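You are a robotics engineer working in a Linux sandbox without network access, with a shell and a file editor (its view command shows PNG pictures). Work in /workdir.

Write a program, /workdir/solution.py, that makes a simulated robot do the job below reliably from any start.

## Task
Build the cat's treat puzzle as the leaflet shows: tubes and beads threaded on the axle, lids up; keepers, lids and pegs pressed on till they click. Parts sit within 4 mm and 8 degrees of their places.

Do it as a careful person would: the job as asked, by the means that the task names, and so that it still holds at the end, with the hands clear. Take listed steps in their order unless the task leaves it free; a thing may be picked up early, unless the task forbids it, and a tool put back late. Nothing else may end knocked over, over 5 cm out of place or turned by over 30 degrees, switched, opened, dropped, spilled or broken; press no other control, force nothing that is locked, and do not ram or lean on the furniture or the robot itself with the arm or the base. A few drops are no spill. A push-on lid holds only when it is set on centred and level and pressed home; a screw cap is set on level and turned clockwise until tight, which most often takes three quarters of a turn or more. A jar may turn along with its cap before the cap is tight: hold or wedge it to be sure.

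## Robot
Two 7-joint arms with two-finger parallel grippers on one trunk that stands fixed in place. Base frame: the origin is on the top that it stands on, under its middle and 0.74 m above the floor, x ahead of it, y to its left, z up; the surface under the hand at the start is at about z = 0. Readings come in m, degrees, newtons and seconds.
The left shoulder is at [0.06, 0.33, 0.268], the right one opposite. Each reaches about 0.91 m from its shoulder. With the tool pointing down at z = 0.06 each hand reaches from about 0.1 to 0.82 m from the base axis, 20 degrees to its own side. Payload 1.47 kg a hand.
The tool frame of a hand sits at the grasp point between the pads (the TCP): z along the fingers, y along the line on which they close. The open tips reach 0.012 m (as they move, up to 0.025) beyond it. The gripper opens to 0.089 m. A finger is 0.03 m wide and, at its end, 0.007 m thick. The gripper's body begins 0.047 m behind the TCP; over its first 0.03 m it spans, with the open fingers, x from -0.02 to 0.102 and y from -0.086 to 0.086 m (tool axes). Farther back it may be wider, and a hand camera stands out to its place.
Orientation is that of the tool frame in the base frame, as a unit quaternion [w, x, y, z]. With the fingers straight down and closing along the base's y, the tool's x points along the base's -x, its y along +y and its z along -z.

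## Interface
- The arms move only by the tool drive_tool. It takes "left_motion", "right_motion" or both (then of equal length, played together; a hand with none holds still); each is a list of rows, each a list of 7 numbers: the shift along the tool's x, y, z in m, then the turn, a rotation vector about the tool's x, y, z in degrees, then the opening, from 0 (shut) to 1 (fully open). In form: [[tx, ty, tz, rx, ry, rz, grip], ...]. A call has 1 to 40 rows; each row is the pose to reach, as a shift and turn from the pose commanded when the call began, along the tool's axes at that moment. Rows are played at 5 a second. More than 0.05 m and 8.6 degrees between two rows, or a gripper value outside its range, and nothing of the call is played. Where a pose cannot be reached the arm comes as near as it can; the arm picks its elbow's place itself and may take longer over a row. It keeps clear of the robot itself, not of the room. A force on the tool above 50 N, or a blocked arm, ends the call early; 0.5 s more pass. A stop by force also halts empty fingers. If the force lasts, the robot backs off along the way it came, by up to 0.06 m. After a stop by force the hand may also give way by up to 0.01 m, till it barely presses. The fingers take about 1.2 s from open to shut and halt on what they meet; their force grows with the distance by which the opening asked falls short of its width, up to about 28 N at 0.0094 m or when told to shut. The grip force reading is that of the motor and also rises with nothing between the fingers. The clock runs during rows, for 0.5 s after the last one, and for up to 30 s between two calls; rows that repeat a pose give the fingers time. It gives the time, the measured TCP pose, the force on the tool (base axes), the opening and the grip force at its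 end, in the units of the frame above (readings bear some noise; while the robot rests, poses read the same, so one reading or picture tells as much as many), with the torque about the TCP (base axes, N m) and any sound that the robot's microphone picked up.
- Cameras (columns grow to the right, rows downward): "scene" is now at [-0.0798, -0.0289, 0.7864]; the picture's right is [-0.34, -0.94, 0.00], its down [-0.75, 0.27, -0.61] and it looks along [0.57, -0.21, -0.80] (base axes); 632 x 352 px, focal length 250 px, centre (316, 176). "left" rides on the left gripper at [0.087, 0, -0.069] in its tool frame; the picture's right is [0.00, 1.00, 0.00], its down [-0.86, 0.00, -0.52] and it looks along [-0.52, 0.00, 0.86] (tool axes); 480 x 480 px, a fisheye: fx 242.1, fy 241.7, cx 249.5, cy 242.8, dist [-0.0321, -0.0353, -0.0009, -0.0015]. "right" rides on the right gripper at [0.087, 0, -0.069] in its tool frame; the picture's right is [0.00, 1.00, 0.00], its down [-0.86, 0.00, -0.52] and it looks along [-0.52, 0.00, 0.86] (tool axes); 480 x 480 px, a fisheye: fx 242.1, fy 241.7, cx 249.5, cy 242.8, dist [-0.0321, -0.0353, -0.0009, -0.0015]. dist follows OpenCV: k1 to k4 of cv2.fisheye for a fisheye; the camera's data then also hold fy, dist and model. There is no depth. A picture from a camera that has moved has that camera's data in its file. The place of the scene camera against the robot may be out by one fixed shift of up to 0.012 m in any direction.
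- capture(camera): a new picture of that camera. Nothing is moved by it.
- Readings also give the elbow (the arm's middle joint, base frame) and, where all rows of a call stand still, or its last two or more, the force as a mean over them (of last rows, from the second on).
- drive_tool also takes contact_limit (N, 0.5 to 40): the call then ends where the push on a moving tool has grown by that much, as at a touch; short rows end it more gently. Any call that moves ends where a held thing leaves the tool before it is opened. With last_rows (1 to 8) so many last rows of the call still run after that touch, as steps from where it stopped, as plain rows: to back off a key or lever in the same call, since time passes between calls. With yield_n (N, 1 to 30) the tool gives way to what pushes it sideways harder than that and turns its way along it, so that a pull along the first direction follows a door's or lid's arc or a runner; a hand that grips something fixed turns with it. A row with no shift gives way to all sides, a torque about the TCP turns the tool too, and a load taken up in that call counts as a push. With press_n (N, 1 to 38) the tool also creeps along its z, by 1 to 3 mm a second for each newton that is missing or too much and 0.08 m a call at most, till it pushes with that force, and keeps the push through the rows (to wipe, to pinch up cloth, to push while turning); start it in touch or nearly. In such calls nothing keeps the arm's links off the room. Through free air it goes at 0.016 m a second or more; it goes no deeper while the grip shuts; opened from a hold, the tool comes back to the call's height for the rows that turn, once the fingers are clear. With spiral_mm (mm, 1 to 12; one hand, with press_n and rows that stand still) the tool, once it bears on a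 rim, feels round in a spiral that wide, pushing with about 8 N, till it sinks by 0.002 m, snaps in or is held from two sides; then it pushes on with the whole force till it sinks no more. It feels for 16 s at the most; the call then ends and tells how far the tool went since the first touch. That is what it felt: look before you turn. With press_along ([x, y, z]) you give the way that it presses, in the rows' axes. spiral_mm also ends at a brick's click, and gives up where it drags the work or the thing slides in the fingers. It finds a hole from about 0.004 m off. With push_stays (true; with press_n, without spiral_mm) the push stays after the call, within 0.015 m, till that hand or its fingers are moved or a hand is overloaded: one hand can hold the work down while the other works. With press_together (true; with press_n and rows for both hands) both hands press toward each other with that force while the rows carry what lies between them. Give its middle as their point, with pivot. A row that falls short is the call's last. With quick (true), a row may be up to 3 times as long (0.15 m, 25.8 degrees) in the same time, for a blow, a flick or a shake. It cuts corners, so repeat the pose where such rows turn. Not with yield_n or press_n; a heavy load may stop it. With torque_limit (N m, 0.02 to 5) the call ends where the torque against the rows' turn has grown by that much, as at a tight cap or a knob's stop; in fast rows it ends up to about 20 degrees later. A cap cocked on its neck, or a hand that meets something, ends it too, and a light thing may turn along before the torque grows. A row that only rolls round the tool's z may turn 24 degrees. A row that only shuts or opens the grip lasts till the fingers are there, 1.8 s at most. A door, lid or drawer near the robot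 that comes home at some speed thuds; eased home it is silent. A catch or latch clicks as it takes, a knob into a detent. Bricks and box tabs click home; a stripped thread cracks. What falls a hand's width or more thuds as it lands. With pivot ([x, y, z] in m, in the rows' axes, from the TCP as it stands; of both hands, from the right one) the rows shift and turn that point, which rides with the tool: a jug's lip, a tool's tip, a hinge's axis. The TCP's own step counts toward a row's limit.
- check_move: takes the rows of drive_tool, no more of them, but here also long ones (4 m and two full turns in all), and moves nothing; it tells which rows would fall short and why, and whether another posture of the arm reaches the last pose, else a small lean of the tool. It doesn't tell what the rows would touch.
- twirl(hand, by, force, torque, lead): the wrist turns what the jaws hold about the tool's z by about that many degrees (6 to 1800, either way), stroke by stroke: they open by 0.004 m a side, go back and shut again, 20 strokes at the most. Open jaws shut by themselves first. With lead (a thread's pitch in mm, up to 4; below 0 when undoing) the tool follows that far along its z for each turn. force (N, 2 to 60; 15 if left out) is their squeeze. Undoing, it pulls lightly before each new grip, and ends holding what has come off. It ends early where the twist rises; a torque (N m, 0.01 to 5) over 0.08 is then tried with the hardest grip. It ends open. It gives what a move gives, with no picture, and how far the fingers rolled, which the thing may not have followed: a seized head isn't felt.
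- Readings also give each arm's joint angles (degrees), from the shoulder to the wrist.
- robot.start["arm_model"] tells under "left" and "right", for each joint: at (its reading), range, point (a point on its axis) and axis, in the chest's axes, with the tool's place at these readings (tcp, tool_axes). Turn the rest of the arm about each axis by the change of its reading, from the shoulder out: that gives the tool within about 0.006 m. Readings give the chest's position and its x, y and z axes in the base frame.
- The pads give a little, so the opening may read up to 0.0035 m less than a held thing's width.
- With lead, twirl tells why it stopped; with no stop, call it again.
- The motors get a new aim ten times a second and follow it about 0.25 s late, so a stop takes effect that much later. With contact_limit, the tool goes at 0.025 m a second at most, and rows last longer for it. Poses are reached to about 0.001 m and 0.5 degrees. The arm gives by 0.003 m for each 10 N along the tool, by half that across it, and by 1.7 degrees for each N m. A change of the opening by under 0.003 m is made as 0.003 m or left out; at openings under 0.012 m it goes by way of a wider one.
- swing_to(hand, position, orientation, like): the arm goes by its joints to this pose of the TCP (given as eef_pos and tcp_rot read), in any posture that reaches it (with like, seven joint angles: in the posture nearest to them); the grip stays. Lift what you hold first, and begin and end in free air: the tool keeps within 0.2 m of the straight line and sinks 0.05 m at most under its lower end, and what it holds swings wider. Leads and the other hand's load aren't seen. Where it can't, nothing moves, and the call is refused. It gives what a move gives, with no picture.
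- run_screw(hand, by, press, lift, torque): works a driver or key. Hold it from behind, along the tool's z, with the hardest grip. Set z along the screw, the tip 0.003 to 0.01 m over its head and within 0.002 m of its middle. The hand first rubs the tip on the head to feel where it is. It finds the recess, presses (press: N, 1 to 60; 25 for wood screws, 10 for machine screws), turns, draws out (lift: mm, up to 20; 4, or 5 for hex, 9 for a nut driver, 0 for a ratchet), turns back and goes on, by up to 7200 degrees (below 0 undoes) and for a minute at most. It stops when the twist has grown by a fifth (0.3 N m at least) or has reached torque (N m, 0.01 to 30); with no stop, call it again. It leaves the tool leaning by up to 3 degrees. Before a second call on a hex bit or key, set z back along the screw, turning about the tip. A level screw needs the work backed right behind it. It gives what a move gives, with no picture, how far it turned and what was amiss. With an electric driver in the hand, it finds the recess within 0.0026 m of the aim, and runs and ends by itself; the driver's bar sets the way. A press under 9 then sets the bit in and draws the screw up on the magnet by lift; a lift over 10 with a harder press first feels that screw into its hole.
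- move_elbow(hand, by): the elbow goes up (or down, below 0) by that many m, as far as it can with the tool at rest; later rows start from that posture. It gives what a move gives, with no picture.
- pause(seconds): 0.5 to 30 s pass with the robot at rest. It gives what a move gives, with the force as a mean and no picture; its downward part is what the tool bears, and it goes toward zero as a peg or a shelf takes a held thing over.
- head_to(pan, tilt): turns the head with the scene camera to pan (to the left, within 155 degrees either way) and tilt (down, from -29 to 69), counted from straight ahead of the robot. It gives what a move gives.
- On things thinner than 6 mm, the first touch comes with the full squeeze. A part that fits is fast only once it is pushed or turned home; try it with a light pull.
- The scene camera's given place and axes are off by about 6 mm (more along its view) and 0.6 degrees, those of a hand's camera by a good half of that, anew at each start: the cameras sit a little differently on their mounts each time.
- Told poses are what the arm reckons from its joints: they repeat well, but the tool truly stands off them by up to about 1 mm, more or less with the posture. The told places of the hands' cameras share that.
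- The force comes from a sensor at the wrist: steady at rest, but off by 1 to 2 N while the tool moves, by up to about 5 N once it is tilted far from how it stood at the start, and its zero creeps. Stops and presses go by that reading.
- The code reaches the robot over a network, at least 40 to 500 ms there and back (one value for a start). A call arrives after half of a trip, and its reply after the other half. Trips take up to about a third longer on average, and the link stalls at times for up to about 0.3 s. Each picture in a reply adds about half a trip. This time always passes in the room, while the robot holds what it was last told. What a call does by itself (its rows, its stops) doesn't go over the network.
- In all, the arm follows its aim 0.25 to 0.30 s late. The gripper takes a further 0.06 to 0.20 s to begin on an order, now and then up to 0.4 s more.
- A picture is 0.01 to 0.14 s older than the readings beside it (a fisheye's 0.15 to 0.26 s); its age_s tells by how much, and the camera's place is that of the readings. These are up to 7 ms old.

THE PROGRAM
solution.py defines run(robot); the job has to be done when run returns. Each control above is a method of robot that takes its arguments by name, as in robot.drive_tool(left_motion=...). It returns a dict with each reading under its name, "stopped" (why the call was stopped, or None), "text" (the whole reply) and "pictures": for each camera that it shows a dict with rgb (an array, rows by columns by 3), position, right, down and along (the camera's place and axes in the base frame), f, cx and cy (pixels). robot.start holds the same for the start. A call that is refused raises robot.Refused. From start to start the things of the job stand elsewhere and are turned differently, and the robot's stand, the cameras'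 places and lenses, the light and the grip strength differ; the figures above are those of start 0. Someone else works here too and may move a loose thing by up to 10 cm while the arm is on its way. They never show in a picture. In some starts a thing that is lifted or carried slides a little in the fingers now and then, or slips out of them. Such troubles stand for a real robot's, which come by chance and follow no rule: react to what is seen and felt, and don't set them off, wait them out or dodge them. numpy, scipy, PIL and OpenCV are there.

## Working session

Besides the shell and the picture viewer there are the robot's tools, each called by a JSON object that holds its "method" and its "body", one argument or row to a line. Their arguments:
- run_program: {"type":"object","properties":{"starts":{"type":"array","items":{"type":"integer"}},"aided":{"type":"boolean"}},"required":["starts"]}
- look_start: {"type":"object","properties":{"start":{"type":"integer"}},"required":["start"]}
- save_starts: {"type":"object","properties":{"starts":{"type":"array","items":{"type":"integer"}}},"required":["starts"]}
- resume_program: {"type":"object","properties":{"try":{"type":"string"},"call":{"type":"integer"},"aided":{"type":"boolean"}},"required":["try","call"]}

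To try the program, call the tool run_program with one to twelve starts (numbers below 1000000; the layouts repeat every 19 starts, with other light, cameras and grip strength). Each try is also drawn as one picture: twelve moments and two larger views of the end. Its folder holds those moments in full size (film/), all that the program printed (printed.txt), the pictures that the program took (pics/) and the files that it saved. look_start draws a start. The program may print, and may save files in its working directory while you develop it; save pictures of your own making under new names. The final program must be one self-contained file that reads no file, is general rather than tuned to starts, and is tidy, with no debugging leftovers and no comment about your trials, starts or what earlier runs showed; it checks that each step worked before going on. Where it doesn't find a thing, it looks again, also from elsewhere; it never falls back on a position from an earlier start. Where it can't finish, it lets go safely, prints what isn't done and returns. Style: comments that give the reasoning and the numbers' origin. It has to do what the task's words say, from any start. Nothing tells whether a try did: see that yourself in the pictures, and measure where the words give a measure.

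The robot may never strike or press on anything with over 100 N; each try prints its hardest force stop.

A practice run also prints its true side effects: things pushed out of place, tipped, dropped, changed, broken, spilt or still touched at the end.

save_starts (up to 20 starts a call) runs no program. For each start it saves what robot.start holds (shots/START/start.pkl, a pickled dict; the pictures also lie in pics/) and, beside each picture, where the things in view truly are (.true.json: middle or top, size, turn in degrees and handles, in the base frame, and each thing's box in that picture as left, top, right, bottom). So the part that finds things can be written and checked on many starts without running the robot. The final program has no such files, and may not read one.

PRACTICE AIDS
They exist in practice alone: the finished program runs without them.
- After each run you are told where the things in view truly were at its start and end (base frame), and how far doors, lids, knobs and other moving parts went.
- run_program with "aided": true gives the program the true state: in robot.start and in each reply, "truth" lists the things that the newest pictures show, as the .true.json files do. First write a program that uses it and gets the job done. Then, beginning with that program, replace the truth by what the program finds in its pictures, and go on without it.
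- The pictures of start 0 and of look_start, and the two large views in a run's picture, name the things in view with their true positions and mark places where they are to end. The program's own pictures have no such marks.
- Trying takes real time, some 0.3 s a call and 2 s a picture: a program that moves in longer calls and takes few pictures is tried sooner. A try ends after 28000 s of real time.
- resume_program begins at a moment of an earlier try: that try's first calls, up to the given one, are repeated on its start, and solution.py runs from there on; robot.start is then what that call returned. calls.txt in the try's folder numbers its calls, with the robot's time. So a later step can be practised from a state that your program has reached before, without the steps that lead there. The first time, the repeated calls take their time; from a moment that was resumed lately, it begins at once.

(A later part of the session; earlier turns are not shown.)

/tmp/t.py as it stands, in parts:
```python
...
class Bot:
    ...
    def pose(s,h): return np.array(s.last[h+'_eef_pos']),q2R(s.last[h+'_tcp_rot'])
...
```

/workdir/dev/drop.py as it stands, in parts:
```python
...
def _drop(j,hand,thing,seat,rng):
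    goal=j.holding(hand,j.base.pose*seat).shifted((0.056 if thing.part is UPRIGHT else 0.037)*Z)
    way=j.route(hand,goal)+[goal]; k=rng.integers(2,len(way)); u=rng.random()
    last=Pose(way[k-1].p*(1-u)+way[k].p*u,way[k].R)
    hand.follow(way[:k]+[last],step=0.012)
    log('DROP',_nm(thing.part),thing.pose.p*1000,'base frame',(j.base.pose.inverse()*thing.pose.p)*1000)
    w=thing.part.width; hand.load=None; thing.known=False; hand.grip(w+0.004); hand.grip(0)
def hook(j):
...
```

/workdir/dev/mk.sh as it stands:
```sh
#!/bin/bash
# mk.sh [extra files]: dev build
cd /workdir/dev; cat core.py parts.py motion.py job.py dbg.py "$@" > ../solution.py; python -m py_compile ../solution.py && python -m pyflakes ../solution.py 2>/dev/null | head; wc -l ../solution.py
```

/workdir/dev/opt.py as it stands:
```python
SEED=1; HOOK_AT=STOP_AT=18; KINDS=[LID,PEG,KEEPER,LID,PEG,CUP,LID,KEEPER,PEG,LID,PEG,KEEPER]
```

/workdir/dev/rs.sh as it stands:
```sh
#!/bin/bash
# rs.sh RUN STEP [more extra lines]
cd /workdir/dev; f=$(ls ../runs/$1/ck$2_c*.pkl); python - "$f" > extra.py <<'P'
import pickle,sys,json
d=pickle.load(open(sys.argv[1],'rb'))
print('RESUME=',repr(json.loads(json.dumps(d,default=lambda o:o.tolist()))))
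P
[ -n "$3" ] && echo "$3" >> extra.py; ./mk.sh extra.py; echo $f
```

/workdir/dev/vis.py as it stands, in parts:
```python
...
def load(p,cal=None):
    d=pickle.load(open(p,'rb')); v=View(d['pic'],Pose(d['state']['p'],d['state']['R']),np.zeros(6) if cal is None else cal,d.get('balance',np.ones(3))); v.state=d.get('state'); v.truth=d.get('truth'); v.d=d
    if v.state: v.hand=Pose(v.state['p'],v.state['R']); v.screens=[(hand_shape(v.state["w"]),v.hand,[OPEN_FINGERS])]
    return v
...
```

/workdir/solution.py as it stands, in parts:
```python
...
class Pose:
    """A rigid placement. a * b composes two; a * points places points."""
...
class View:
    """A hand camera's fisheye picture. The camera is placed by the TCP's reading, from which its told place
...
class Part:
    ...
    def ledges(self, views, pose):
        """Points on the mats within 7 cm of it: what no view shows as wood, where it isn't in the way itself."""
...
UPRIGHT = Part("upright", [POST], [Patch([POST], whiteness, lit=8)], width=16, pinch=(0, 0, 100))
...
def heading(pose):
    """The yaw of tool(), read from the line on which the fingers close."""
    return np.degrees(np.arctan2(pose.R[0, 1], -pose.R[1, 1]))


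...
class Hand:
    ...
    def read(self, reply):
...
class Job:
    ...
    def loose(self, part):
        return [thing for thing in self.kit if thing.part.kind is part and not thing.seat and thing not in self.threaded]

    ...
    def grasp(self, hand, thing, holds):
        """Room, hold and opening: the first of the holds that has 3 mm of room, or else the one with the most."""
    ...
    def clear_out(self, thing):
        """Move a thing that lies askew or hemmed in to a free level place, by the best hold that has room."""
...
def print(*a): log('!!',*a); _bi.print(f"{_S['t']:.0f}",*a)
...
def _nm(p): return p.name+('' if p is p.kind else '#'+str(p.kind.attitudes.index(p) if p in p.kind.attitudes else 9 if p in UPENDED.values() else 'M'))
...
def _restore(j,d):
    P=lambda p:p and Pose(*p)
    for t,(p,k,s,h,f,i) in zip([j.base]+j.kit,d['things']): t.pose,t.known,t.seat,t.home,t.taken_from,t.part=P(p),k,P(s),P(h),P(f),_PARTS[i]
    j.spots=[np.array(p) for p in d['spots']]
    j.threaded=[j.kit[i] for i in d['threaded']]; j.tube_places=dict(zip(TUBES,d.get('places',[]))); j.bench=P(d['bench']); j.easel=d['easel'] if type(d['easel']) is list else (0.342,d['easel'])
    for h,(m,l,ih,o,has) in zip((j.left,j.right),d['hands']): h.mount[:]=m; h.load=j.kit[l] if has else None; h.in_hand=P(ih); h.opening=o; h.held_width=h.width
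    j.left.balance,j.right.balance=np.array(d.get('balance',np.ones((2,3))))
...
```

{"method": "resume_program", "body": {
  "try": "038_start42",
  "call": 105,
  "aided": true
}}

```text
start 42: the program ran to its end; ended at 245 s after 25 calls; force stops 0; side effects: none; picture: runs/043_start42/film.png
truly, at the start (base frame, m): cat puzzle base middle [0.554, -0.227, 0.021], turned 76.0 degrees; upright middle [0.445, -0.634, 0.072], turned 89.0 degrees; upright middle [0.525, -0.636, 0.072], turned -91.0 degrees; axle middle [0.568, 0.029, 0.023], turned 3.0 degrees; orange treat tube middle [0.564, 0.109, 0.052], turned 93.0 degrees; green treat tube middle [0.464, 0.103, 0.052], turned 93.0 degrees; purple treat tube middle [0.664, 0.114, 0.052], turned 93.0 degrees; spacer bead middle [0.634, -0.649, 0.018], turned 89.0 degrees; spacer bead middle [0.636, -0.589, 0.018], turned 89.0 degrees; paw cup middle [0.638, -0.499, 0.025], turned 89.0 degrees; axle keeper middle [0.447, -0.564, 0.016], turned 89.0 degrees; axle keeper middle [0.527, -0.566, 0.016], turned 89.0 degrees; tube lid middle [0.659, 0.204, 0.015], turned 93.0 degrees; tube lid middle [0.559, 0.199, 0.015], turned 93.0 degrees; tube lid middle [0.459, 0.193, 0.015], turned 93.0 degrees; maze peg middle [0.438, -0.509, 0.03], turned 89.0 degrees
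truly, at the end (base frame, m): cat puzzle base middle [0.554, -0.227, 0.021], turned 76.0 degrees; upright middle [0.479, -0.327, 0.079], turned 76.0 degrees; upright middle [0.533, -0.103, 0.079], turned -103.0 degrees; axle middle [0.568, 0.029, 0.023], turned 3.0 degrees; orange treat tube middle [0.564, 0.109, 0.052], turned 93.0 degrees; green treat tube middle [0.464, 0.103, 0.052], turned 93.0 degrees; purple treat tube middle [0.664, 0.114, 0.052], turned 93.0 degrees; spacer bead middle [0.634, -0.649, 0.018], turned 88.0 degrees; spacer bead middle [0.636, -0.589, 0.018], turned 88.0 degrees; paw cup middle [0.638, -0.499, 0.025], turned 88.0 degrees; axle keeper middle [0.446, -0.563, 0.016], turned 88.0 degrees; axle keeper middle [0.526, -0.566, 0.016], turned 88.0 degrees; tube lid middle [0.659, 0.204, 0.015], turned 93.0 degrees; tube lid middle [0.559, 0.199, 0.015], turned 93.0 degrees; tube lid middle [0.459, 0.193, 0.015], turned 93.0 degrees; maze peg middle [0.438, -0.508, 0.03], turned 88.0 degrees
245 Not done: purple tube, first bead, green tube, second bead, pushing the axle on, orange tube, centring the axle, letting go of the axle, hanging the axle, spacing the tubes, first keeper, second keeper, lid on the orange tube, lid on the green tube, lid on the purple tube, peg 1, peg 2, peg 3, peg 4, cup, finding all parts in their places at the end
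245 end 25 calls 305 pics
```

```bash
cd /workdir/dev; ./rs.sh 038_start42 07 "
STOP_AT=8; HOOK_AT=7
def hook(j):
    t=j.loose(UPRIGHT)[0]; t.known=False; t.pose=Pose((j.right.pose.p[0],j.right.pose.p[1],0.05))"
```

```text
2046 ../solution.py
../runs/038_start42/ck07_c105.pkl
```

{"method": "resume_program", "body": {
  "try": "038_start42",
  "call": 120,
  "aided": true
}}

```text
start 42: the program ran to its end; ended at 285 s after 36 calls; force stops 0; side effects: none; picture: runs/044_start42/film.png
truly, at the start (base frame, m): cat puzzle base middle [0.554, -0.227, 0.021], turned 76.0 degrees; upright middle [0.445, -0.634, 0.072], turned 89.0 degrees; upright middle [0.525, -0.636, 0.072], turned -91.0 degrees; axle middle [0.568, 0.029, 0.023], turned 3.0 degrees; orange treat tube middle [0.564, 0.109, 0.052], turned 93.0 degrees; green treat tube middle [0.464, 0.103, 0.052], turned 93.0 degrees; purple treat tube middle [0.664, 0.114, 0.052], turned 93.0 degrees; spacer bead middle [0.634, -0.649, 0.018], turned 89.0 degrees; spacer bead middle [0.636, -0.589, 0.018], turned 89.0 degrees; paw cup middle [0.638, -0.499, 0.025], turned 89.0 degrees; axle keeper middle [0.447, -0.564, 0.016], turned 89.0 degrees; axle keeper middle [0.527, -0.566, 0.016], turned 89.0 degrees; tube lid middle [0.659, 0.204, 0.015], turned 93.0 degrees; tube lid middle [0.559, 0.199, 0.015], turned 93.0 degrees; tube lid middle [0.459, 0.193, 0.015], turned 93.0 degrees; maze peg middle [0.438, -0.509, 0.03], turned 89.0 degrees
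truly, at the end (base frame, m): cat puzzle base middle [0.554, -0.227, 0.021], turned 76.0 degrees; upright middle [0.478, -0.326, 0.079], turned 76.0 degrees; upright middle [0.533, -0.103, 0.079], turned -103.0 degrees; axle middle [0.568, 0.029, 0.023], turned 3.0 degrees; orange treat tube middle [0.564, 0.109, 0.052], turned 93.0 degrees; green treat tube middle [0.464, 0.103, 0.052], turned 93.0 degrees; purple treat tube middle [0.664, 0.114, 0.052], turned 93.0 degrees; spacer bead middle [0.634, -0.649, 0.018], turned 88.0 degrees; spacer bead middle [0.636, -0.589, 0.018], turned 88.0 degrees; paw cup middle [0.638, -0.499, 0.025], turned 88.0 degrees; axle keeper middle [0.446, -0.564, 0.016], turned 88.0 degrees; axle keeper middle [0.526, -0.566, 0.016], turned 88.0 degrees; tube lid middle [0.659, 0.204, 0.015], turned 93.0 degrees; tube lid middle [0.559, 0.199, 0.015], turned 93.0 degrees; tube lid middle [0.459, 0.193, 0.015], turned 93.0 degrees; maze peg middle [0.438, -0.508, 0.03], turned 88.0 degrees
285 Not done: purple tube, first bead, green tube, second bead, pushing the axle on, orange tube, centring the axle, letting go of the axle, hanging the axle, spacing the tubes, first keeper, second keeper, lid on the orange tube, lid on the green tube, lid on the purple tube, peg 1, peg 2, peg 3, peg 4, cup, finding all parts in their places at the end
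285 end 36 calls 309 pics
```

```bash
cd /workdir/dev; ./lg 044_start42 0 400 'truth upr|!!|STEP|STOP|pick |identified|HEARD' 25 150; sed -n 118,123p ../runs/038_start42/calls.txt | cut -c1-200; sed -n 118,124p ../runs/044_start42/calls.txt | cut -c1-200
```

```text
c0 STEP 7 fit_upright
c3 truth upright [0.479, -0.327, 0.079] yaw 76.0 tilt 0
c3 truth upright [0.533, -0.103, 0.079] yaw -103.0 tilt 0
c6 identified upright [479.5 -326.9 15. ] -13 tilt 0
c13 identified upright [479.4 -326.7 15. ] -13 tilt 0
c16 pick right upright w 16 room 48.6 heading -13 lean 0 tips z 90.0 snags 744 [0. 0. 100.]
c25 truth upright [0.479, -0.327, 0.109] yaw 76.0 tilt 0
c28 truth upright [0.479, -0.327, 0.135] yaw 77.0 tilt 0
c30 STOP row 21 (right hand): touch mu None drive<touch<lower<fit_upright
c34 STEP 9 retire
c36 !! Not done: purple tube, first bead, green tube, second bead, pushing the axle on, orange tube, centring the axle, letting go of the axle, hangin
c36 !! end 36 calls 309 pics
118 213.3 s pause
119 213.3 s capture
120 226.3 s drive_tool
121 228.2 s drive_tool
122 230.2 s drive_tool
123 231.5 s pause
118 213.3 s pause
119 213.3 s capture
120 228.5 s drive_tool
121 230.7 s drive_tool
122 231.9 s pause
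123 232.0 s capture
124 233.9 s drive_tool
```

```bash
cd /workdir/dev; ./mk.sh; cat > t88.py <<'E'
import os,sys,glob,pickle,time
os.makedirs('/tmp/fk',exist_ok=True); os.chdir('/tmp/fk')
exec(open('/workdir/solution.py').read())
run_='038_start42'
class R: start=pickle.load(open(f'/workdir/shots/{42%19}/start.pkl','rb'))
d=pickle.load(open(glob.glob(f'/workdir/runs/{run_}/ck08_*')[0],'rb')); R.start.update(d['start'])
j=Job(R); _restore(j,d); j.left.pose=j.left.rest
t=j.loose(UPRIGHT)[0]; t.known=True
V=[]
for n in (32,33):
    e=pickle.load(open(f'/workdir/runs/{run_}/v{n:03d}.pkl','rb')); v=View(e['pic'],Pose(e['state']['p'],e['state']['R']),e['mount'],e.get('balance',np.ones(3))); V.append(v)
t.snags=t.part.ledges(V,t.pose)
_bi.print(_nm(t.part),t.pose.p*1000,t.pose.yaw,t.pose.tilt,len(t.snags))
def pick(hand,thing,holds):
    room,hold,op=j.grasp(hand,thing,holds); q=thing.pose*hold
    _bi.print('pick',hand.side,room,thing.part.width,q.p*1000,heading(q),180-q.tilt,time.time()-t0); sys.exit()
j.pick=pick; t0=time.time(); j.clear_out(t)
E
python t88.py
```

```text
2041 ../solution.py
upright#1 [ 568.8 -424.8    8. ] -13.481992958371407 67.544153699258 606
pick right 0.0023427890873151253 0.04307850566619047 [ 620.4 -418.2   37.1] -13.481992958371409 20.0 2.4087741374969482
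```

```bash
cd /workdir/dev; ls ../runs/038_start4[01]/ck06*; echo "SEED=1; HOOK_AT=STOP_AT=6; KINDS=[UPRIGHT]*5" > opt.py; ./rs.sh 038_start42 06 "$(cat drop.py opt.py)"
```

```text
../runs/038_start40/ck06_c105.pkl
../runs/038_start41/ck06_c70.pkl
2075 ../solution.py
../runs/038_start42/ck06_c82.pkl
```

{"method": "resume_program", "body": {
  "try": "038_start42",
  "call": 82,
  "aided": true
}}

```text
start 42: the program ran to its end; ended at 1463 s after 595 calls; force stops 0; side effects: none; picture: runs/045_start42/film.png
truly, at the start (base frame, m): cat puzzle base middle [0.554, -0.227, 0.021], turned 76.0 degrees; upright middle [0.445, -0.634, 0.072], turned 89.0 degrees; upright middle [0.525, -0.636, 0.072], turned -91.0 degrees; axle middle [0.568, 0.029, 0.023], turned 3.0 degrees; orange treat tube middle [0.564, 0.109, 0.052], turned 93.0 degrees; green treat tube middle [0.464, 0.103, 0.052], turned 93.0 degrees; purple treat tube middle [0.664, 0.114, 0.052], turned 93.0 degrees; spacer bead middle [0.634, -0.649, 0.018], turned 89.0 degrees; spacer bead middle [0.636, -0.589, 0.018], turned 89.0 degrees; paw cup middle [0.638, -0.499, 0.025], turned 89.0 degrees; axle keeper middle [0.447, -0.564, 0.016], turned 89.0 degrees; axle keeper middle [0.527, -0.566, 0.016], turned 89.0 degrees; tube lid middle [0.659, 0.204, 0.015], turned 93.0 degrees; tube lid middle [0.559, 0.199, 0.015], turned 93.0 degrees; tube lid middle [0.459, 0.193, 0.015], turned 93.0 degrees; maze peg middle [0.438, -0.509, 0.03], turned 89.0 degrees
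truly, at the end (base frame, m): cat puzzle base middle [0.555, -0.227, 0.021], turned 76.0 degrees; upright middle [0.343, 0.13, 0.064], turned 150.0 degrees; upright middle [0.374, -0.486, 0.008], turned -67.0 degrees; axle middle [0.568, 0.029, 0.023], turned 3.0 degrees; orange treat tube middle [0.564, 0.109, 0.052], turned 93.0 degrees; green treat tube middle [0.464, 0.103, 0.052], turned 93.0 degrees; purple treat tube middle [0.664, 0.114, 0.052], turned 93.0 degrees; spacer bead middle [0.634, -0.649, 0.018], turned 88.0 degrees; spacer bead middle [0.636, -0.589, 0.018], turned 88.0 degrees; paw cup middle [0.638, -0.499, 0.025], turned 88.0 degrees; axle keeper middle [0.448, -0.572, 0.016], turned 76.0 degrees; axle keeper middle [0.535, -0.556, 0.016], turned 83.0 degrees; tube lid middle [0.659, 0.204, 0.015], turned 93.0 degrees; tube lid middle [0.559, 0.199, 0.015], turned 93.0 degrees; tube lid middle [0.459, 0.193, 0.015], turned 93.0 degrees; maze peg middle [0.476, -0.501, 0.017], turned 99.0 degrees
1456 upright:102 upright:FAIL upright:24 upright:53 upright:55
1463 Not done: first upright, second upright, purple tube, first bead, green tube, second bead, pushing the axle on, orange tube, centring the axle, letting go of the axle, hanging the axle, spacing the tubes, first keeper, second keeper, lid on the orange tube, lid on the green tube, lid on the purple tube, peg 1, peg 2, peg 3, peg 4, cup, finding all parts in their places at the end
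1463 end 595 calls 436 pics
```

```bash
cd /workdir/dev; ./lg 045_start42 0 360 'TRIAL|DROP|RESULT|truth (upr|maze)|!!|pick |identified|spot|HEARD' 70 130
```

```text
c0 TRIAL 0 upright
c0 pick right upright w 16 room 35.2 heading -2 lean 0 tips z 83.0 snags 0 [0. 0. 100.]
c5 truth upright [0.445, -0.634, 0.072] yaw 89.0 tilt 0
c5 truth upright [0.525, -0.636, 0.072] yaw -91.0 tilt 0
c5 truth maze peg [0.438, -0.509, 0.03] yaw 89.0 tilt 0
c9 DROP upright [528.5 -624. 38.5] base frame [-391.8 -68.4 38.5]
c14 truth upright [0.524, -0.505, 0.028] yaw -46.0 tilt 90
c17 identified upright#1 [519.1 -500. 9.6] 44 tilt 12
c25 identified upright#1 [524.5 -504.7 8. ] -136 tilt 0
c31 identified keeper [535.9 -557.2 8. ] 83 tilt 0
c39 identified keeper [535.8 -556.7 8. ] 84 tilt 0
c45 identified peg [491. -506.3 8. ] 0 tilt 0
c53 identified peg [491.1 -505.9 8. ] 0 tilt 0
c53 pick right upright#M w 16 room 5.2 heading -136 lean 20 tips z 27.5 snags 817 [3.6 3.4 48.1]
c61 spot right upright#M [343.4 130.9 0. ] 60 heading 60 for
c64 !! recover: the upright slipped out of the fingers
c68 truth upright [0.529, -0.252, 0.035] yaw 93.0 tilt 90
c71 identified upright#1 [529.5 -252.1 15. ] -177 tilt 0
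c79 identified upright#1 [529.3 -251.6 15. ] 3 tilt 0
c79 pick right upright#1 w 16 room 16.2 heading 3 lean 30 tips z 16.5 snags 1106 [36. 1.6 30.6]
c86 spot right upright [343.4 130.9 0. ] 0 heading 0 for
c97 truth upright [0.347, 0.131, 0.064] yaw 90.0 tilt 180
c97 truth maze peg [0.459, -0.457, 0.03] yaw 88.0 tilt 0
c97 truth maze peg [0.49, -0.506, 0.03] yaw 87.0 tilt 0
c101 identified upright [347.9 131.2 0. ] 0 tilt 0
c101 pick right upright w 16 room 51.0 heading -0 lean 0 tips z 75.0 snags 0 [0. 0. 100.]
c109 spot right upright [343.4 130.9 0. ] 60 heading 60 for
c113 RESULT 0 upright True 102
c113 TRIAL 1 upright
c113 pick right upright w 16 room 53.0 heading 60 lean 0 tips z 75.0 snags 0 [0. 0. 100.]
c115 truth upright [0.343, 0.129, 0.064] yaw 150.0 tilt 180
c119 DROP upright [405. 78.8 29.5] base frame [262.1 217.3 29.5]
c126 truth upright [0.48, -0.519, 0.214] yaw 90.0 tilt 179
c129 identified False [405. 78.8 29.5] 61 tilt 0
c135 identified False [405. 78.8 29.5] 61 tilt 0
c141 identified False [405. 78.8 29.5] 61 tilt 0
c148 identified False [405. 78.8 29.5] 61 tilt 0
c154 identified False [405. 78.8 29.5] 61 tilt 0
c160 identified False [405. 78.8 29.5] 61 tilt 0
c167 identified False [405. 78.8 29.5] 61 tilt 0
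c174 identified False [405. 78.8 29.5] 61 tilt 0
c180 identified False [405. 78.8 29.5] 61 tilt 0
c186 identified upright [464.4 -827.3 15. ] -124 tilt 0
c188 HEARD thud drive<follow<travel<overlook<examine<track_down<find_again<s
c191 truth upright [0.374, -0.486, 0.008] yaw -67.0 tilt 90
c191 truth maze peg [0.476, -0.501, 0.017] yaw 99.0 tilt 96
c195 identified False [464.4 -827.3 15. ] -124 tilt 0
c203 identified False [464.4 -827.3 15. ] -124 tilt 0
c210 identified False [464.4 -827.3 15. ] -124 tilt 0
c210 !! recover: not found: upright
c216 identified False [405. 78.8 29.5] 61 tilt 0
c222 identified False [405. 78.8 29.5] 61 tilt 0
c228 identified False [405. 78.8 29.5] 61 tilt 0
c234 identified False [405. 78.8 29.5] 61 tilt 0
c240 identified False [405. 78.8 29.5] 61 tilt 0
c246 identified False [405. 78.8 29.5] 61 tilt 0
c252 identified False [405. 78.8 29.5] 61 tilt 0
c258 identified upright#2 [372.4 -487.5 -0. ] -86 tilt 0
c268 identified upright#2 [373.2 -486.8 0. ] -86 tilt 0
c274 identified keeper [448.8 -572.5 8. ] 76 tilt 0
c282 identified keeper [448.8 -572.4 8. ] -103 tilt 0
c288 identified peg#1 [476.3 -501.3 8. ] 6 tilt 0
c296 identified peg#1 [476.4 -501.1 8. ] 6 tilt 0
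c302 identified peg#1 [470.4 -387.9 0. ] 69 tilt 0
c310 identified peg#1 [470.2 -387. 0. ] 70 tilt 0
c310 !! recover: the fingers don't get at the upright
c317 identified upright#2 [374.1 -487.4 0. ] -86 tilt 0
c325 identified upright#2 [373.1 -486.9 0. ] 94 tilt 0
c325 !! recover: the fingers don't get at the upright
c332 identified upright#2 [374.2 -487.2 0. ] 94 tilt 0
... 5 more
```

```bash
cd /workdir/dev; sed -i 's/hand.grip(w+0.004); hand.grip(0)/hand.grip(w+0.004); hand.move(hand.pose.shifted(0.05*Z)); hand.grip(0)/' drop.py; ./mk.sh
```

```text
2041 ../solution.py
```

{"method": "run_program", "body": {
  "starts": [39,44,45,46,47,48,49,50],
  "aided": true
}}

```text
start 39: the program ran to its end; ended at 1472 s after 696 calls; force stops 0; side effects: none; picture: runs/046_start39/film.png
truly, at the start (base frame, m): cat puzzle base middle [0.516, -0.246, 0.021], turned 105.0 degrees; upright middle [0.445, -0.635, 0.072], turned 90.0 degrees; upright middle [0.525, -0.635, 0.072], turned -90.0 degrees; axle middle [0.575, 0.022, 0.023], turned -3.0 degrees; orange treat tube middle [0.579, 0.102, 0.052], turned 87.0 degrees; green treat tube middle [0.479, 0.107, 0.052], turned 87.0 degrees; purple treat tube middle [0.679, 0.098, 0.052], turned 87.0 degrees; spacer bead middle [0.635, -0.645, 0.018], turned 90.0 degrees; spacer bead middle [0.635, -0.585, 0.018], turned 90.0 degrees; paw cup middle [0.635, -0.495, 0.025], turned 90.0 degrees; axle keeper middle [0.445, -0.565, 0.016], turned 90.0 degrees; axle keeper middle [0.525, -0.565, 0.016], turned 90.0 degrees; tube lid middle [0.683, 0.187, 0.015], turned 87.0 degrees; tube lid middle [0.583, 0.192, 0.015], turned 87.0 degrees; tube lid middle [0.483, 0.197, 0.015], turned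 87.0 degrees; maze peg middle [0.435, -0.51, 0.03], turned 90.0 degrees
truly, at the end (base frame, m): cat puzzle base middle [0.516, -0.246, 0.021], turned 105.0 degrees; upright middle [0.497, -0.37, 0.079], turned 104.0 degrees; upright middle [0.438, -0.147, 0.079], turned -75.0 degrees; orange treat tube middle [0.487, -0.331, 0.104], turned 105.0 degrees; green treat tube middle [0.468, -0.259, 0.104], turned 105.0 degrees; purple treat tube middle [0.448, -0.184, 0.104], turned 105.0 degrees; paw cup middle [0.54, -0.136, 0.032], turned 105.0 degrees; axle keeper middle [0.438, -0.147, 0.144], turned 105.0 degrees; axle keeper middle [0.497, -0.37, 0.144], turned 104.0 degrees; tube lid middle [0.448, -0.184, 0.148], turned 104.0 degrees; tube lid middle [0.468, -0.259, 0.148], turned 105.0 degrees; tube lid middle [0.487, -0.331, 0.148], turned 107.0 degrees; maze peg middle [0.569, -0.306, 0.038], turned 105.0 degrees; maze peg middle [0.588, -0.252, 0.037], turned 88.0 degrees; maze peg middle [0.612, -0.344, 0.037], turned 104.0 degrees; maze peg middle [0.544, -0.213, 0.037], turned 105.0 degrees
1472 The puzzle is built.
1472 end 696 calls 90 pics

start 44: the program ran to its end; ended at 657 s after 338 calls; force stops 0; side effects: cz axle is still touched; cz spacer1 is still touched; picture: runs/046_start44/film.png
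truly, at the start (base frame, m): cat puzzle base middle [0.495, -0.232, 0.021], turned 86.0 degrees; upright middle [0.455, -0.633, 0.072], turned 93.0 degrees; upright middle [0.534, -0.629, 0.072], turned -87.0 degrees; axle middle [0.549, 0.039, 0.023], turned 3.0 degrees; orange treat tube middle [0.545, 0.119, 0.052], turned 93.0 degrees; green treat tube middle [0.445, 0.114, 0.052], turned 93.0 degrees; purple treat tube middle [0.645, 0.124, 0.052], turned 93.0 degrees; spacer bead middle [0.645, -0.634, 0.018], turned 93.0 degrees; spacer bead middle [0.642, -0.574, 0.018], turned 93.0 degrees; paw cup middle [0.637, -0.484, 0.025], turned 93.0 degrees; axle keeper middle [0.451, -0.563, 0.016], turned 93.0 degrees; axle keeper middle [0.531, -0.559, 0.016], turned 93.0 degrees; tube lid middle [0.64, 0.214, 0.015], turned 93.0 degrees; tube lid middle [0.54, 0.209, 0.015], turned 93.0 degrees; tube lid middle [0.44, 0.203, 0.015], turned 93.0 degrees; maze peg middle [0.438, -0.509, 0.03], turned 93.0 degrees
truly, at the end (base frame, m): cat puzzle base middle [0.566, -0.243, 0.021], turned 83.0 degrees; upright middle [0.503, -0.351, 0.079], turned 83.0 degrees; upright middle [0.53, -0.122, 0.079], turned -97.0 degrees; axle middle [0.293, 0.305, 0.064], turned -80.0 degrees; orange treat tube middle [0.545, 0.119, 0.052], turned 93.0 degrees; green treat tube middle [0.299, 0.262, 0.044], turned 100.0 degrees; purple treat tube middle [0.287, 0.336, 0.044], turned 100.0 degrees; spacer bead middle [0.293, 0.299, 0.063], turned -170.0 degrees; spacer bead middle [0.32, 0.164, 0.069], turned 9.0 degrees; paw cup middle [0.637, -0.484, 0.025], turned 93.0 degrees; axle keeper middle [0.531, -0.559, 0.016], turned 93.0 degrees; tube lid middle [0.64, 0.214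, 0.015], turned 93.0 degrees; tube lid middle [0.54, 0.209, 0.015], turned 93.0 degrees; tube lid middle [0.44, 0.203, 0.015], turned 93.0 degrees; maze peg middle [0.438, -0.508, 0.03], turned 93.0 degrees; maze peg middle [0.455, -0.456, 0.03], turned 93.0 degrees
43 set_out: the views of the base don't agree
657 1, in travel
    goal = self.carry(hand, goal)
  File "solution.py", line 1098, in carry
    if hand.follow(self.route(hand, goal, clear) + [goal] * 2, contact_limit=4):
                   ~~~~~~~~~~^^^^^^^^^^^^^^^^^^^
  File "solution.py", line 1089, in route
    way = stations([hand.nearest(pose).p for pose in way], turned)
  File "solution.py", line 1072, in stations
    places = np.vstack([start.p, places[1:-1], goal.p])
    return _nx.concatenate(arrs, 0, dtype=dtype, casting=casting)
           ~~~~~~~~~~~~~~~^^^^^^^^^^^^^^^^^^^^^^^^^^^^^^^^^^^^^^^
ValueError: all the input array dimensions except for the concatenation axis must match exactly, but along dimension 1, the array at index 0 has size 3 and the array at index 1 has size 0

657 end 338 calls 56 pics

start 45: the program ran to its end; ended at 1523 s after 734 calls; force stops 0; side effects: none; picture: runs/046_start45/film.png
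truly, at the start (base frame, m): cat puzzle base middle [0.541, -0.233, 0.021], turned 94.0 degrees; upright middle [0.445, -0.635, 0.072], turned 90.0 degrees; upright middle [0.525, -0.635, 0.072], turned -90.0 degrees; axle middle [0.562, 0.033, 0.023], turned -5.0 degrees; orange treat tube middle [0.57, 0.113, 0.052], turned 85.0 degrees; green treat tube middle [0.47, 0.123, 0.052], turned 85.0 degrees; purple treat tube middle [0.669, 0.104, 0.052], turned 85.0 degrees; spacer bead middle [0.635, -0.645, 0.018], turned 90.0 degrees; spacer bead middle [0.635, -0.585, 0.018], turned 90.0 degrees; paw cup middle [0.635, -0.495, 0.025], turned 90.0 degrees; axle keeper middle [0.445, -0.565, 0.016], turned 90.0 degrees; axle keeper middle [0.525, -0.565, 0.016], turned 90.0 degrees; tube lid middle [0.678, 0.193, 0.015], turned 85.0 degrees; tube lid middle [0.578, 0.203, 0.015], turned 85.0 degrees; tube lid middle [0.479, 0.212, 0.015], turned 85.0 degrees; maze peg middle [0.435, -0.51, 0.03], turned 90.0 degrees
truly, at the end (base frame, m): cat puzzle base middle [0.541, -0.233, 0.021], turned 94.0 degrees; upright middle [0.5, -0.351, 0.079], turned 94.0 degrees; upright middle [0.483, -0.121, 0.079], turned -86.0 degrees; orange treat tube middle [0.497, -0.311, 0.104], turned 94.0 degrees; green treat tube middle [0.491, -0.236, 0.104], turned 94.0 degrees; purple treat tube middle [0.486, -0.16, 0.104], turned 94.0 degrees; spacer bead middle [0.489, -0.198, 0.124], turned 4.0 degrees; paw cup middle [0.585, -0.129, 0.032], turned 94.0 degrees; axle keeper middle [0.483, -0.121, 0.144], turned 94.0 degrees; axle keeper middle [0.5, -0.351, 0.144], turned 94.0 degrees; tube lid middle [0.486, -0.16, 0.148], turned 94.0 degrees; tube lid middle [0.491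, -0.236, 0.148], turned 94.0 degrees; tube lid middle [0.497, -0.311, 0.148], turned 94.0 degrees; maze peg middle [0.582, -0.302, 0.038], turned 94.0 degrees; maze peg middle [0.61, -0.252, 0.037], turned 94.0 degrees; maze peg middle [0.617, -0.347, 0.037], turned 94.0 degrees
1147 fit_lid: the lid is not where it seemed to be, or out of reach
1523 The puzzle is built.
1523 end 734 calls 95 pics

start 46: the program ran to its end; ended at 1637 s after 738 calls; force stops 0; side effects: none; picture: runs/046_start46/film.png
truly, at the start (base frame, m): cat puzzle base middle [0.517, -0.2, 0.021], turned 94.0 degrees; upright middle [0.445, -0.635, 0.072], turned 90.0 degrees; upright middle [0.525, -0.635, 0.072], turned -90.0 degrees; axle middle [0.547, 0.021, 0.023], turned -1.0 degrees; orange treat tube middle [0.548, 0.101, 0.052], turned 89.0 degrees; green treat tube middle [0.448, 0.102, 0.052], turned 89.0 degrees; purple treat tube middle [0.648, 0.1, 0.052], turned 89.0 degrees; spacer bead middle [0.635, -0.645, 0.018], turned 90.0 degrees; spacer bead middle [0.635, -0.585, 0.018], turned 90.0 degrees; paw cup middle [0.635, -0.495, 0.025], turned 90.0 degrees; axle keeper middle [0.445, -0.565, 0.016], turned 90.0 degrees; axle keeper middle [0.525, -0.565, 0.016], turned 90.0 degrees; tube lid middle [0.649, 0.19, 0.015], turned 89.0 degrees; tube lid middle [0.549, 0.191, 0.015], turned 89.0 degrees; tube lid middle [0.449, 0.192, 0.015], turned 89.0 degrees; maze peg middle [0.435, -0.51, 0.03], turned 90.0 degrees
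truly, at the end (base frame, m): cat puzzle base middle [0.517, -0.201, 0.021], turned 94.0 degrees; upright middle [0.474, -0.319, 0.079], turned 94.0 degrees; upright middle [0.46, -0.089, 0.079], turned -86.0 degrees; orange treat tube middle [0.472, -0.279, 0.104], turned 94.0 degrees; green treat tube middle [0.468, -0.203, 0.104], turned 94.0 degrees; purple treat tube middle [0.463, -0.128, 0.104], turned 94.0 degrees; paw cup middle [0.561, -0.097, 0.032], turned 94.0 degrees; axle keeper middle [0.474, -0.319, 0.144], turned 94.0 degrees; axle keeper middle [0.46, -0.089, 0.144], turned 94.0 degrees; tube lid middle [0.463, -0.128, 0.148], turned 94.0 degrees; tube lid middle [0.468, -0.203, 0.148], turned 94.0 degrees; tube lid middle [0.472, -0.279, 0.148], turned 95.0 degrees; maze peg middle [0.557, -0.27, 0.038], turned 93.0 degrees; maze peg middle [0.586, -0.22, 0.037], turned 94.0 degrees; maze peg middle [0.593, -0.316, 0.037], turned 95.0 degrees; maze peg middle [0.552, -0.174, 0.037], turned 94.0 degrees
1122 fit_lid: the lid slipped out of the fingers
1637 The puzzle is built.
1637 end 738 calls 93 pics

start 47: the program ran to its end; ended at 1537 s after 715 calls; force stops 0; side effects: none; picture: runs/046_start47/film.png
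truly, at the start (base frame, m): cat puzzle base middle [0.538, -0.211, 0.021], turned 70.0 degrees; upright middle [0.449, -0.631, 0.072], turned 92.0 degrees; upright middle [0.529, -0.629, 0.072], turned -88.0 degrees; axle middle [0.541, 0.043, 0.023], turned -8.0 degrees; orange treat tube middle [0.552, 0.122, 0.052], turned 82.0 degrees; green treat tube middle [0.453, 0.135, 0.052], turned 82.0 degrees; purple treat tube middle [0.651, 0.109, 0.052], turned 82.0 degrees; spacer bead middle [0.639, -0.635, 0.018], turned 92.0 degrees; spacer bead middle [0.637, -0.575, 0.018], turned 92.0 degrees; paw cup middle [0.634, -0.485, 0.025], turned 92.0 degrees; axle keeper middle [0.446, -0.561, 0.016], turned 92.0 degrees; axle keeper middle [0.526, -0.559, 0.016], turned 92.0 degrees; tube lid middle [0.663, 0.198, 0.015], turned 82.0 degrees; tube lid middle [0.564, 0.211, 0.015], turned 82.0 degrees; tube lid middle [0.465, 0.224, 0.015], turned 82.0 degrees; maze peg middle [0.435, -0.506, 0.03], turned 92.0 degrees
truly, at the end (base frame, m): cat puzzle base middle [0.538, -0.211, 0.021], turned 70.0 degrees; upright middle [0.452, -0.303, 0.079], turned 71.0 degrees; upright middle [0.529, -0.086, 0.079], turned -110.0 degrees; orange treat tube middle [0.466, -0.264, 0.104], turned 70.0 degrees; green treat tube middle [0.492, -0.192, 0.104], turned 70.0 degrees; purple treat tube middle [0.517, -0.121, 0.104], turned 70.0 degrees; spacer bead middle [0.505, -0.156, 0.124], turned 160.0 degrees; spacer bead middle [0.479, -0.228, 0.124], turned -20.0 degrees; paw cup middle [0.62, -0.133, 0.032], turned 72.0 degrees; axle keeper middle [0.529, -0.086, 0.144], turned 70.0 degrees; axle keeper middle [0.452, -0.303, 0.144], turned 70.0 degrees; tube lid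 middle [0.517, -0.121, 0.148], turned 71.0 degrees; tube lid middle [0.492, -0.192, 0.148], turned 70.0 degrees; tube lid middle [0.466, -0.264, 0.148], turned 70.0 degrees; maze peg middle [0.547, -0.291, 0.037], turned 72.0 degrees; maze peg middle [0.594, -0.257, 0.037], turned 72.0 degrees
1537 The puzzle is built.
1537 end 715 calls 89 pics

start 48: the program ran to its end; ended at 1589 s after 707 calls; force stops 0; side effects: none; picture: runs/046_start48/film.png
truly, at the start (base frame, m): cat puzzle base middle [0.519, -0.192, 0.021], turned 99.0 degrees; upright middle [0.445, -0.637, 0.072], turned 88.0 degrees; upright middle [0.525, -0.641, 0.072], turned -92.0 degrees; axle middle [0.56, 0.031, 0.023], turned -1.0 degrees; orange treat tube middle [0.561, 0.111, 0.052], turned 89.0 degrees; green treat tube middle [0.461, 0.112, 0.052], turned 89.0 degrees; purple treat tube middle [0.661, 0.109, 0.052], turned 89.0 degrees; spacer bead middle [0.634, -0.655, 0.018], turned 88.0 degrees; spacer bead middle [0.637, -0.595, 0.018], turned 88.0 degrees; paw cup middle [0.64, -0.505, 0.025], turned 88.0 degrees; axle keeper middle [0.448, -0.568, 0.016], turned 88.0 degrees; axle keeper middle [0.528, -0.571, 0.016], turned 88.0 degrees; tube lid middle [0.662, 0.199, 0.015], turned 89.0 degrees; tube lid middle [0.562, 0.201, 0.015], turned 89.0 degrees; tube lid middle [0.462, 0.202, 0.015], turned 89.0 degrees; maze peg middle [0.44, -0.512, 0.03], turned 88.0 degrees
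truly, at the end (base frame, m): cat puzzle base middle [0.519, -0.192, 0.021], turned 99.0 degrees; upright middle [0.487, -0.313, 0.079], turned 99.0 degrees; upright middle [0.452, -0.086, 0.079], turned -81.0 degrees; orange treat tube middle [0.481, -0.273, 0.104], turned 99.0 degrees; green treat tube middle [0.47, -0.199, 0.104], turned 99.0 degrees; purple treat tube middle [0.459, -0.124, 0.104], turned 99.0 degrees; spacer bead middle [0.465, -0.162, 0.124], turned 9.0 degrees; paw cup middle [0.556, -0.085, 0.032], turned 96.0 degrees; axle keeper middle [0.452, -0.086, 0.144], turned 99.0 degrees; axle keeper middle [0.487, -0.313, 0.144], turned 99.0 degrees; tube lid middle [0.459, -0.124, 0.148], turned 99.0 degrees; tube lid middle [0.47, -0.199, 0.148], turned 101.0 degrees; tube lid middle [0.481, -0.273, 0.148], turned 100.0 degrees; maze peg middle [0.604, -0.3, 0.038], turned 97.0 degrees; maze peg middle [0.566, -0.258, 0.037], turned 96.0 degrees; maze peg middle [0.551, -0.163, 0.037], turned 96.0 degrees
905 fit_keeper: the fingers met something beside the keeper, or didn't close on it
1589 The puzzle is built.
1589 end 707 calls 90 pics

start 49: the program ran to its end; ended at 1481 s after 746 calls; force stops 0; side effects: none; picture: runs/046_start49/film.png
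truly, at the start (base frame, m): cat puzzle base middle [0.562, -0.209, 0.021], turned 75.0 degrees; upright middle [0.445, -0.635, 0.072], turned 90.0 degrees; upright middle [0.525, -0.635, 0.072], turned -90.0 degrees; axle middle [0.555, 0.037, 0.023], turned -3.0 degrees; orange treat tube middle [0.559, 0.117, 0.052], turned 87.0 degrees; green treat tube middle [0.459, 0.122, 0.052], turned 87.0 degrees; purple treat tube middle [0.659, 0.112, 0.052], turned 87.0 degrees; spacer bead middle [0.635, -0.645, 0.018], turned 90.0 degrees; spacer bead middle [0.635, -0.585, 0.018], turned 90.0 degrees; paw cup middle [0.635, -0.495, 0.025], turned 90.0 degrees; axle keeper middle [0.445, -0.565, 0.016], turned 90.0 degrees; axle keeper middle [0.525, -0.565, 0.016], turned 90.0 degrees; tube lid middle [0.664, 0.202, 0.015], turned 87.0 degrees; tube lid middle [0.564, 0.207, 0.015], turned 87.0 degrees; tube lid middle [0.464, 0.212, 0.015], turned 87.0 degrees; maze peg middle [0.435, -0.51, 0.03], turned 90.0 degrees
truly, at the end (base frame, m): cat puzzle base middle [0.562, -0.209, 0.021], turned 75.0 degrees; upright middle [0.484, -0.307, 0.079], turned 75.0 degrees; upright middle [0.543, -0.085, 0.079], turned -105.0 degrees; orange treat tube middle [0.494, -0.269, 0.104], turned 75.0 degrees; green treat tube middle [0.513, -0.197, 0.104], turned 75.0 degrees; purple treat tube middle [0.533, -0.123, 0.104], turned 75.0 degrees; spacer bead middle [0.504, -0.233, 0.124], turned -15.0 degrees; spacer bead middle [0.524, -0.16, 0.124], turned 165.0 degrees; paw cup middle [0.637, -0.126, 0.032], turned 75.0 degrees; axle keeper middle [0.543, -0.085, 0.144], turned 75.0 degrees; axle keeper middle [0.484, -0.307, 0.144], turned 75.0 degrees; tube lid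 middle [0.533, -0.123, 0.148], turned 75.0 degrees; tube lid middle [0.513, -0.197, 0.148], turned 76.0 degrees; tube lid middle [0.494, -0.269, 0.148], turned 76.0 degrees; maze peg middle [0.577, -0.288, 0.038], turned 75.0 degrees; maze peg middle [0.621, -0.25, 0.038], turned 75.0 degrees
1481 The puzzle is built.
1481 end 746 calls 89 pics

start 50: the program ran to its end; ended at 1420 s after 690 calls; force stops 0; side effects: none; picture: runs/046_start50/film.png
truly, at the start (base frame, m): cat puzzle base middle [0.514, -0.214, 0.021], turned 113.0 degrees; upright middle [0.445, -0.635, 0.072], turned 90.0 degrees; upright middle [0.525, -0.635, 0.072], turned -90.0 degrees; axle middle [0.547, 0.025, 0.023], turned 2.0 degrees; orange treat tube middle [0.543, 0.105, 0.052], turned 92.0 degrees; green treat tube middle [0.443, 0.101, 0.052], turned 92.0 degrees; purple treat tube middle [0.643, 0.109, 0.052], turned 92.0 degrees; spacer bead middle [0.635, -0.645, 0.018], turned 90.0 degrees; spacer bead middle [0.635, -0.585, 0.018], turned 90.0 degrees; paw cup middle [0.635, -0.495, 0.025], turned 90.0 degrees; axle keeper middle [0.445, -0.565, 0.016], turned 90.0 degrees; axle keeper middle [0.525, -0.565, 0.016], turned 90.0 degrees; tube lid middle [0.639, 0.199, 0.015], turned 92.0 degrees; tube lid middle [0.539, 0.195, 0.015], turned 92.0 degrees; tube lid middle [0.44, 0.191, 0.015], turned 92.0 degrees; maze peg middle [0.435, -0.51, 0.03], turned 90.0 degrees
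truly, at the end (base frame, m): cat puzzle base middle [0.513, -0.214, 0.021], turned 113.0 degrees; upright middle [0.511, -0.339, 0.079], turned 113.0 degrees; upright middle [0.423, -0.127, 0.079], turned -67.0 degrees; orange treat tube middle [0.497, -0.303, 0.104], turned 113.0 degrees; green treat tube middle [0.468, -0.233, 0.104], turned 113.0 degrees; purple treat tube middle [0.438, -0.161, 0.104], turned 113.0 degrees; spacer bead middle [0.454, -0.198, 0.124], turned 23.0 degrees; paw cup middle [0.523, -0.102, 0.032], turned 112.0 degrees; axle keeper middle [0.423, -0.127, 0.144], turned 112.0 degrees; axle keeper middle [0.511, -0.339, 0.144], turned 113.0 degrees; tube lid middle [0.438, -0.161, 0.148], turned -67.0 degrees; tube lid middle [0.468, -0.233, 0.148], turned -65.0 degrees; tube lid middle [0.497, -0.303, 0.148], turned 113.0 degrees; maze peg middle [0.574, -0.266, 0.038], turned 113.0 degrees; maze peg middle [0.585, -0.21, 0.038], turned 113.0 degrees; maze peg middle [0.622, -0.298, 0.037], turned 112.0 degrees
1420 The puzzle is built.
1420 end 690 calls 87 pics
```

```bash
cd /workdir/dev; ./lg 046_start44 0 40 '!!|CAL|truth cat|fit' 14 130; ./lg 046_start44 318 340 '.' 30 150; ./lg 046_start48 0 800 '!!' ; ./lg 046_start48 430 470 'truth axle k|!!|pick|touch|grip|fit|ident' 24 140
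```

```text
c5 fit seek_base base d [-0.1 -2.2 -1.4] [0. 0. 2.3] m 0.99 vs truth [1.9 5.8 -1.9 0.3]
c28 !! set_out: the views of the base don't agree
c32 fit seek_base base d [-0.2 1.4 -1.1] [0. 0. -0.3] m 0.98 vs truth [2.7 6.2 -1.6 0.7]
c320 pic 53 r sight_axle<thread_bead
c320 truth axle [0.292, 0.305, 0.064] yaw -80.0 tilt 0
c320 truth green treat tube [0.299, 0.262, 0.044] yaw 99.0 tilt 0
c320 truth purple treat tube [0.287, 0.336, 0.044] yaw 100.0 tilt 0
c320 truth spacer bead [0.293, 0.299, 0.064] yaw -170.0 tilt 90
c324 pic 54 r sight_axle<thread_bead
c324 fit sight_axle axle d [-0.1 0. -0.4] [0.2 0. -0.1] m 1.00 true z [0.059, 0.07] vs truth [-1. 0.7 0.6 -0.3] tip [311.8 189.9 64.1]
c324 pick right bead w 18 room 9.3 heading -75 lean 45 tips z 9.5 snags 0 [-1.8 6.8 29.8]
c330 pic 55 r pick<take_by<take<thread_bead
c330 fit check bead d [-0.9 -0.2 0. ] [0. 0. 0.] m 1.00 vs truth [0.4 -0.2 -0.5 0. ]
c332 touch close_on<pick<take_by< short -0.1 [640.2 -567.3 37.7] F [-0.5 0.8 0.4]
c333 grip 0.000 w 0.0189 F [-0.6 1.4 0.4] J [8 41 -25 105 -59 29 117]
c338 pic 56 r carry<travel<thread<thread_bead
c338 truth spacer bead [0.32, 0.164, 0.069] yaw 9.0 tilt 90
c338 load bead slid [0. 0. 0.] refit [0.4 -1.5 0.1] m 0.70 tilt 90 vs truth [0.2 0.1 0.2 0. ]
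c338 !! 1, in travel
c338 !! end 338 calls 56 pics
c421 !! fit_keeper: the fingers met something beside the keeper, or didn't close on it
c707 !! The puzzle is built.
c707 !! end 707 calls 90 pics
c433 pic 64 r overlook<examine<track_down<find_again<stand_up<take<fit_kee
c437 pic 65 r overlook<examine<track_down<find_again<stand_up<take<fit_kee
c437 identified keeper [581. -572. 8.] -95 tilt 0
c437 fit check keeper d [-1. -0.2 0. ] [0. 0. 0.1] m 1.00 vs truth [-0.1 -0.4 -0.8 -0.2]
c437 fit check keeper d [-1.2 -0.7 0. ] [0. 0. -0.5] m 0.86 vs truth [-0.3 -0.9 -0.8 -0.8]
c437 fit check peg d [1.2 -1.2 0. ] [0. 0. 0.] m 0.58 vs truth [23.1 49.4 0. 0. ]
c437 fit check peg d [-0.2 0.1 0. ] [0. 0. 0.] m 1.00 vs truth [21.8 50.7 0. 0. ]
c437 fit check peg d [-0.1 -0.5 0. ] [0. 0. 0.] m 0.96 vs truth [-0.3 -0.3 0. 0. ]
c437 fit check peg d [-0.2 -0.7 0. ] [0. 0. 0.] m 0.98 vs truth [-0.5 -0.5 0. 0. ]
c437 fit check cup d [-0.2 -0.1 0. ] [0. 0. 0.] m 0.91 vs truth [0.2 0.1 0.3 0. ]
c437 fit check cup d [-0.5 -0.6 0. ] [0. 0. 0.] m 1.00 vs truth [-0.1 -0.4 0.3 0. ]
c437 pick right keeper w 47 room 8.0 heading 85 lean 0 tips z 9.5 snags 1185 [0. 0. 24.5]
c442 pic 66 r pick<take_by<take<fit_keeper
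c442 fit check keeper d [-0.3 0.1 0. ] [0. 0. -0.2] m 0.98 vs truth [-0.3 0.1 -0.8 0.1]
c444 touch close_on<pick<take_by< short 0.2 [580.3 -572.8 32.8] F [0. 0.1 0.1]
c445 grip 0.000 w 0.0468 F [0.2 0.1 0.1] J [-18 35 -8 103 7 43 -114]
c448 pic 67 r carry_over<lower<click_home<fit_keeper
c448 truth axle keeper [0.488, -0.313, 0.181] yaw 99.0 tilt 0
c448 load keeper slid [0. 0. 0.] refit [0. -1.1 -0.7] m 0.93 vs truth [-0.1 -0.4 -1. -0.2]
c448 fit check_base base d [-0.4 0.2 0. ] [0. 0. 0.] m 0.98 vs truth [-0.1 0.6 -0.5 -0.3]
c450 STOP row 13 (right hand): touch mu None drive<touch<lower<click_home<fit_keeper
c450 touch lower<click_home<fit_k short 6.8 [487.1 -314.3 162. ] F [0.5 0.2 0.6]
c459 HEARD snap drive<steer<press<click_home<fit_keeper
c461 grip 0.061 w 0.0608 F [0.2 -0.1 0. ] J [0 -3 2 133 0 50 -97]
... 7 more
```

```bash
cd /workdir/dev; for s in 39 45 47 50; do echo $s; awk '/STEP 28/,0' ../runs/046_start$s/log.txt | grep ' fit check ' | sed -E 's/.* fit check (.*) d \[([^]]*)\].* m ([0-9.]+).*/\1 \3/' | tr '\n' ';'; echo; done
```

```text
39
upright 0.84;upright 0.67;upright 0.88;upright 1.00;keeper 0.98;keeper 0.94;keeper 0.85;keeper 0.91;peg 1.00;peg 1.00;peg 1.00;peg 0.82;peg 1.00;peg 0.94;peg 0.98;peg 0.71;cup 1.00;cup 0.80;lid 0.82;lid 0.63;lid 0.84;lid 0.88;lid 0.51;lid 0.89;threaded axle 0.45;threaded axle 0.54;
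45
upright 0.80;upright 0.94;upright 0.94;upright 0.74;keeper 0.91;keeper 0.98;keeper 0.66;keeper 0.85;peg 1.00;peg 1.00;peg 0.98;peg 0.70;peg 1.00;peg 1.00;peg 0.94;peg 0.79;cup 0.89;cup 0.80;lid 0.89;lid 0.89;lid 0.79;lid 0.98;lid 0.98;lid 0.81;threaded axle 0.46;threaded axle 0.47;
47
upright 0.88;upright 0.77;upright 0.83;upright 0.84;keeper 0.94;keeper 0.94;keeper 0.86;keeper 0.91;peg 1.00;peg 1.00;peg 1.00;peg 1.00;peg 1.00;peg 1.00;peg 1.00;peg 1.00;cup 1.00;cup 0.86;lid 0.80;lid 0.74;lid 0.80;lid 0.91;lid 0.90;lid 0.89;threaded axle 0.44;threaded axle 0.42;
50
upright 0.97;upright 0.84;upright 0.86;upright 0.97;keeper 0.96;keeper 0.80;keeper 0.88;keeper 0.85;peg 1.00;peg 1.00;peg 1.00;peg 0.64;peg 1.00;peg 0.75;peg 0.79;peg 0.73;cup 1.00;cup 0.81;lid 0.93;lid 0.54;lid 0.86;lid 0.86;lid 0.68;lid 0.92;threaded axle 0.39;threaded axle 0.49;
```

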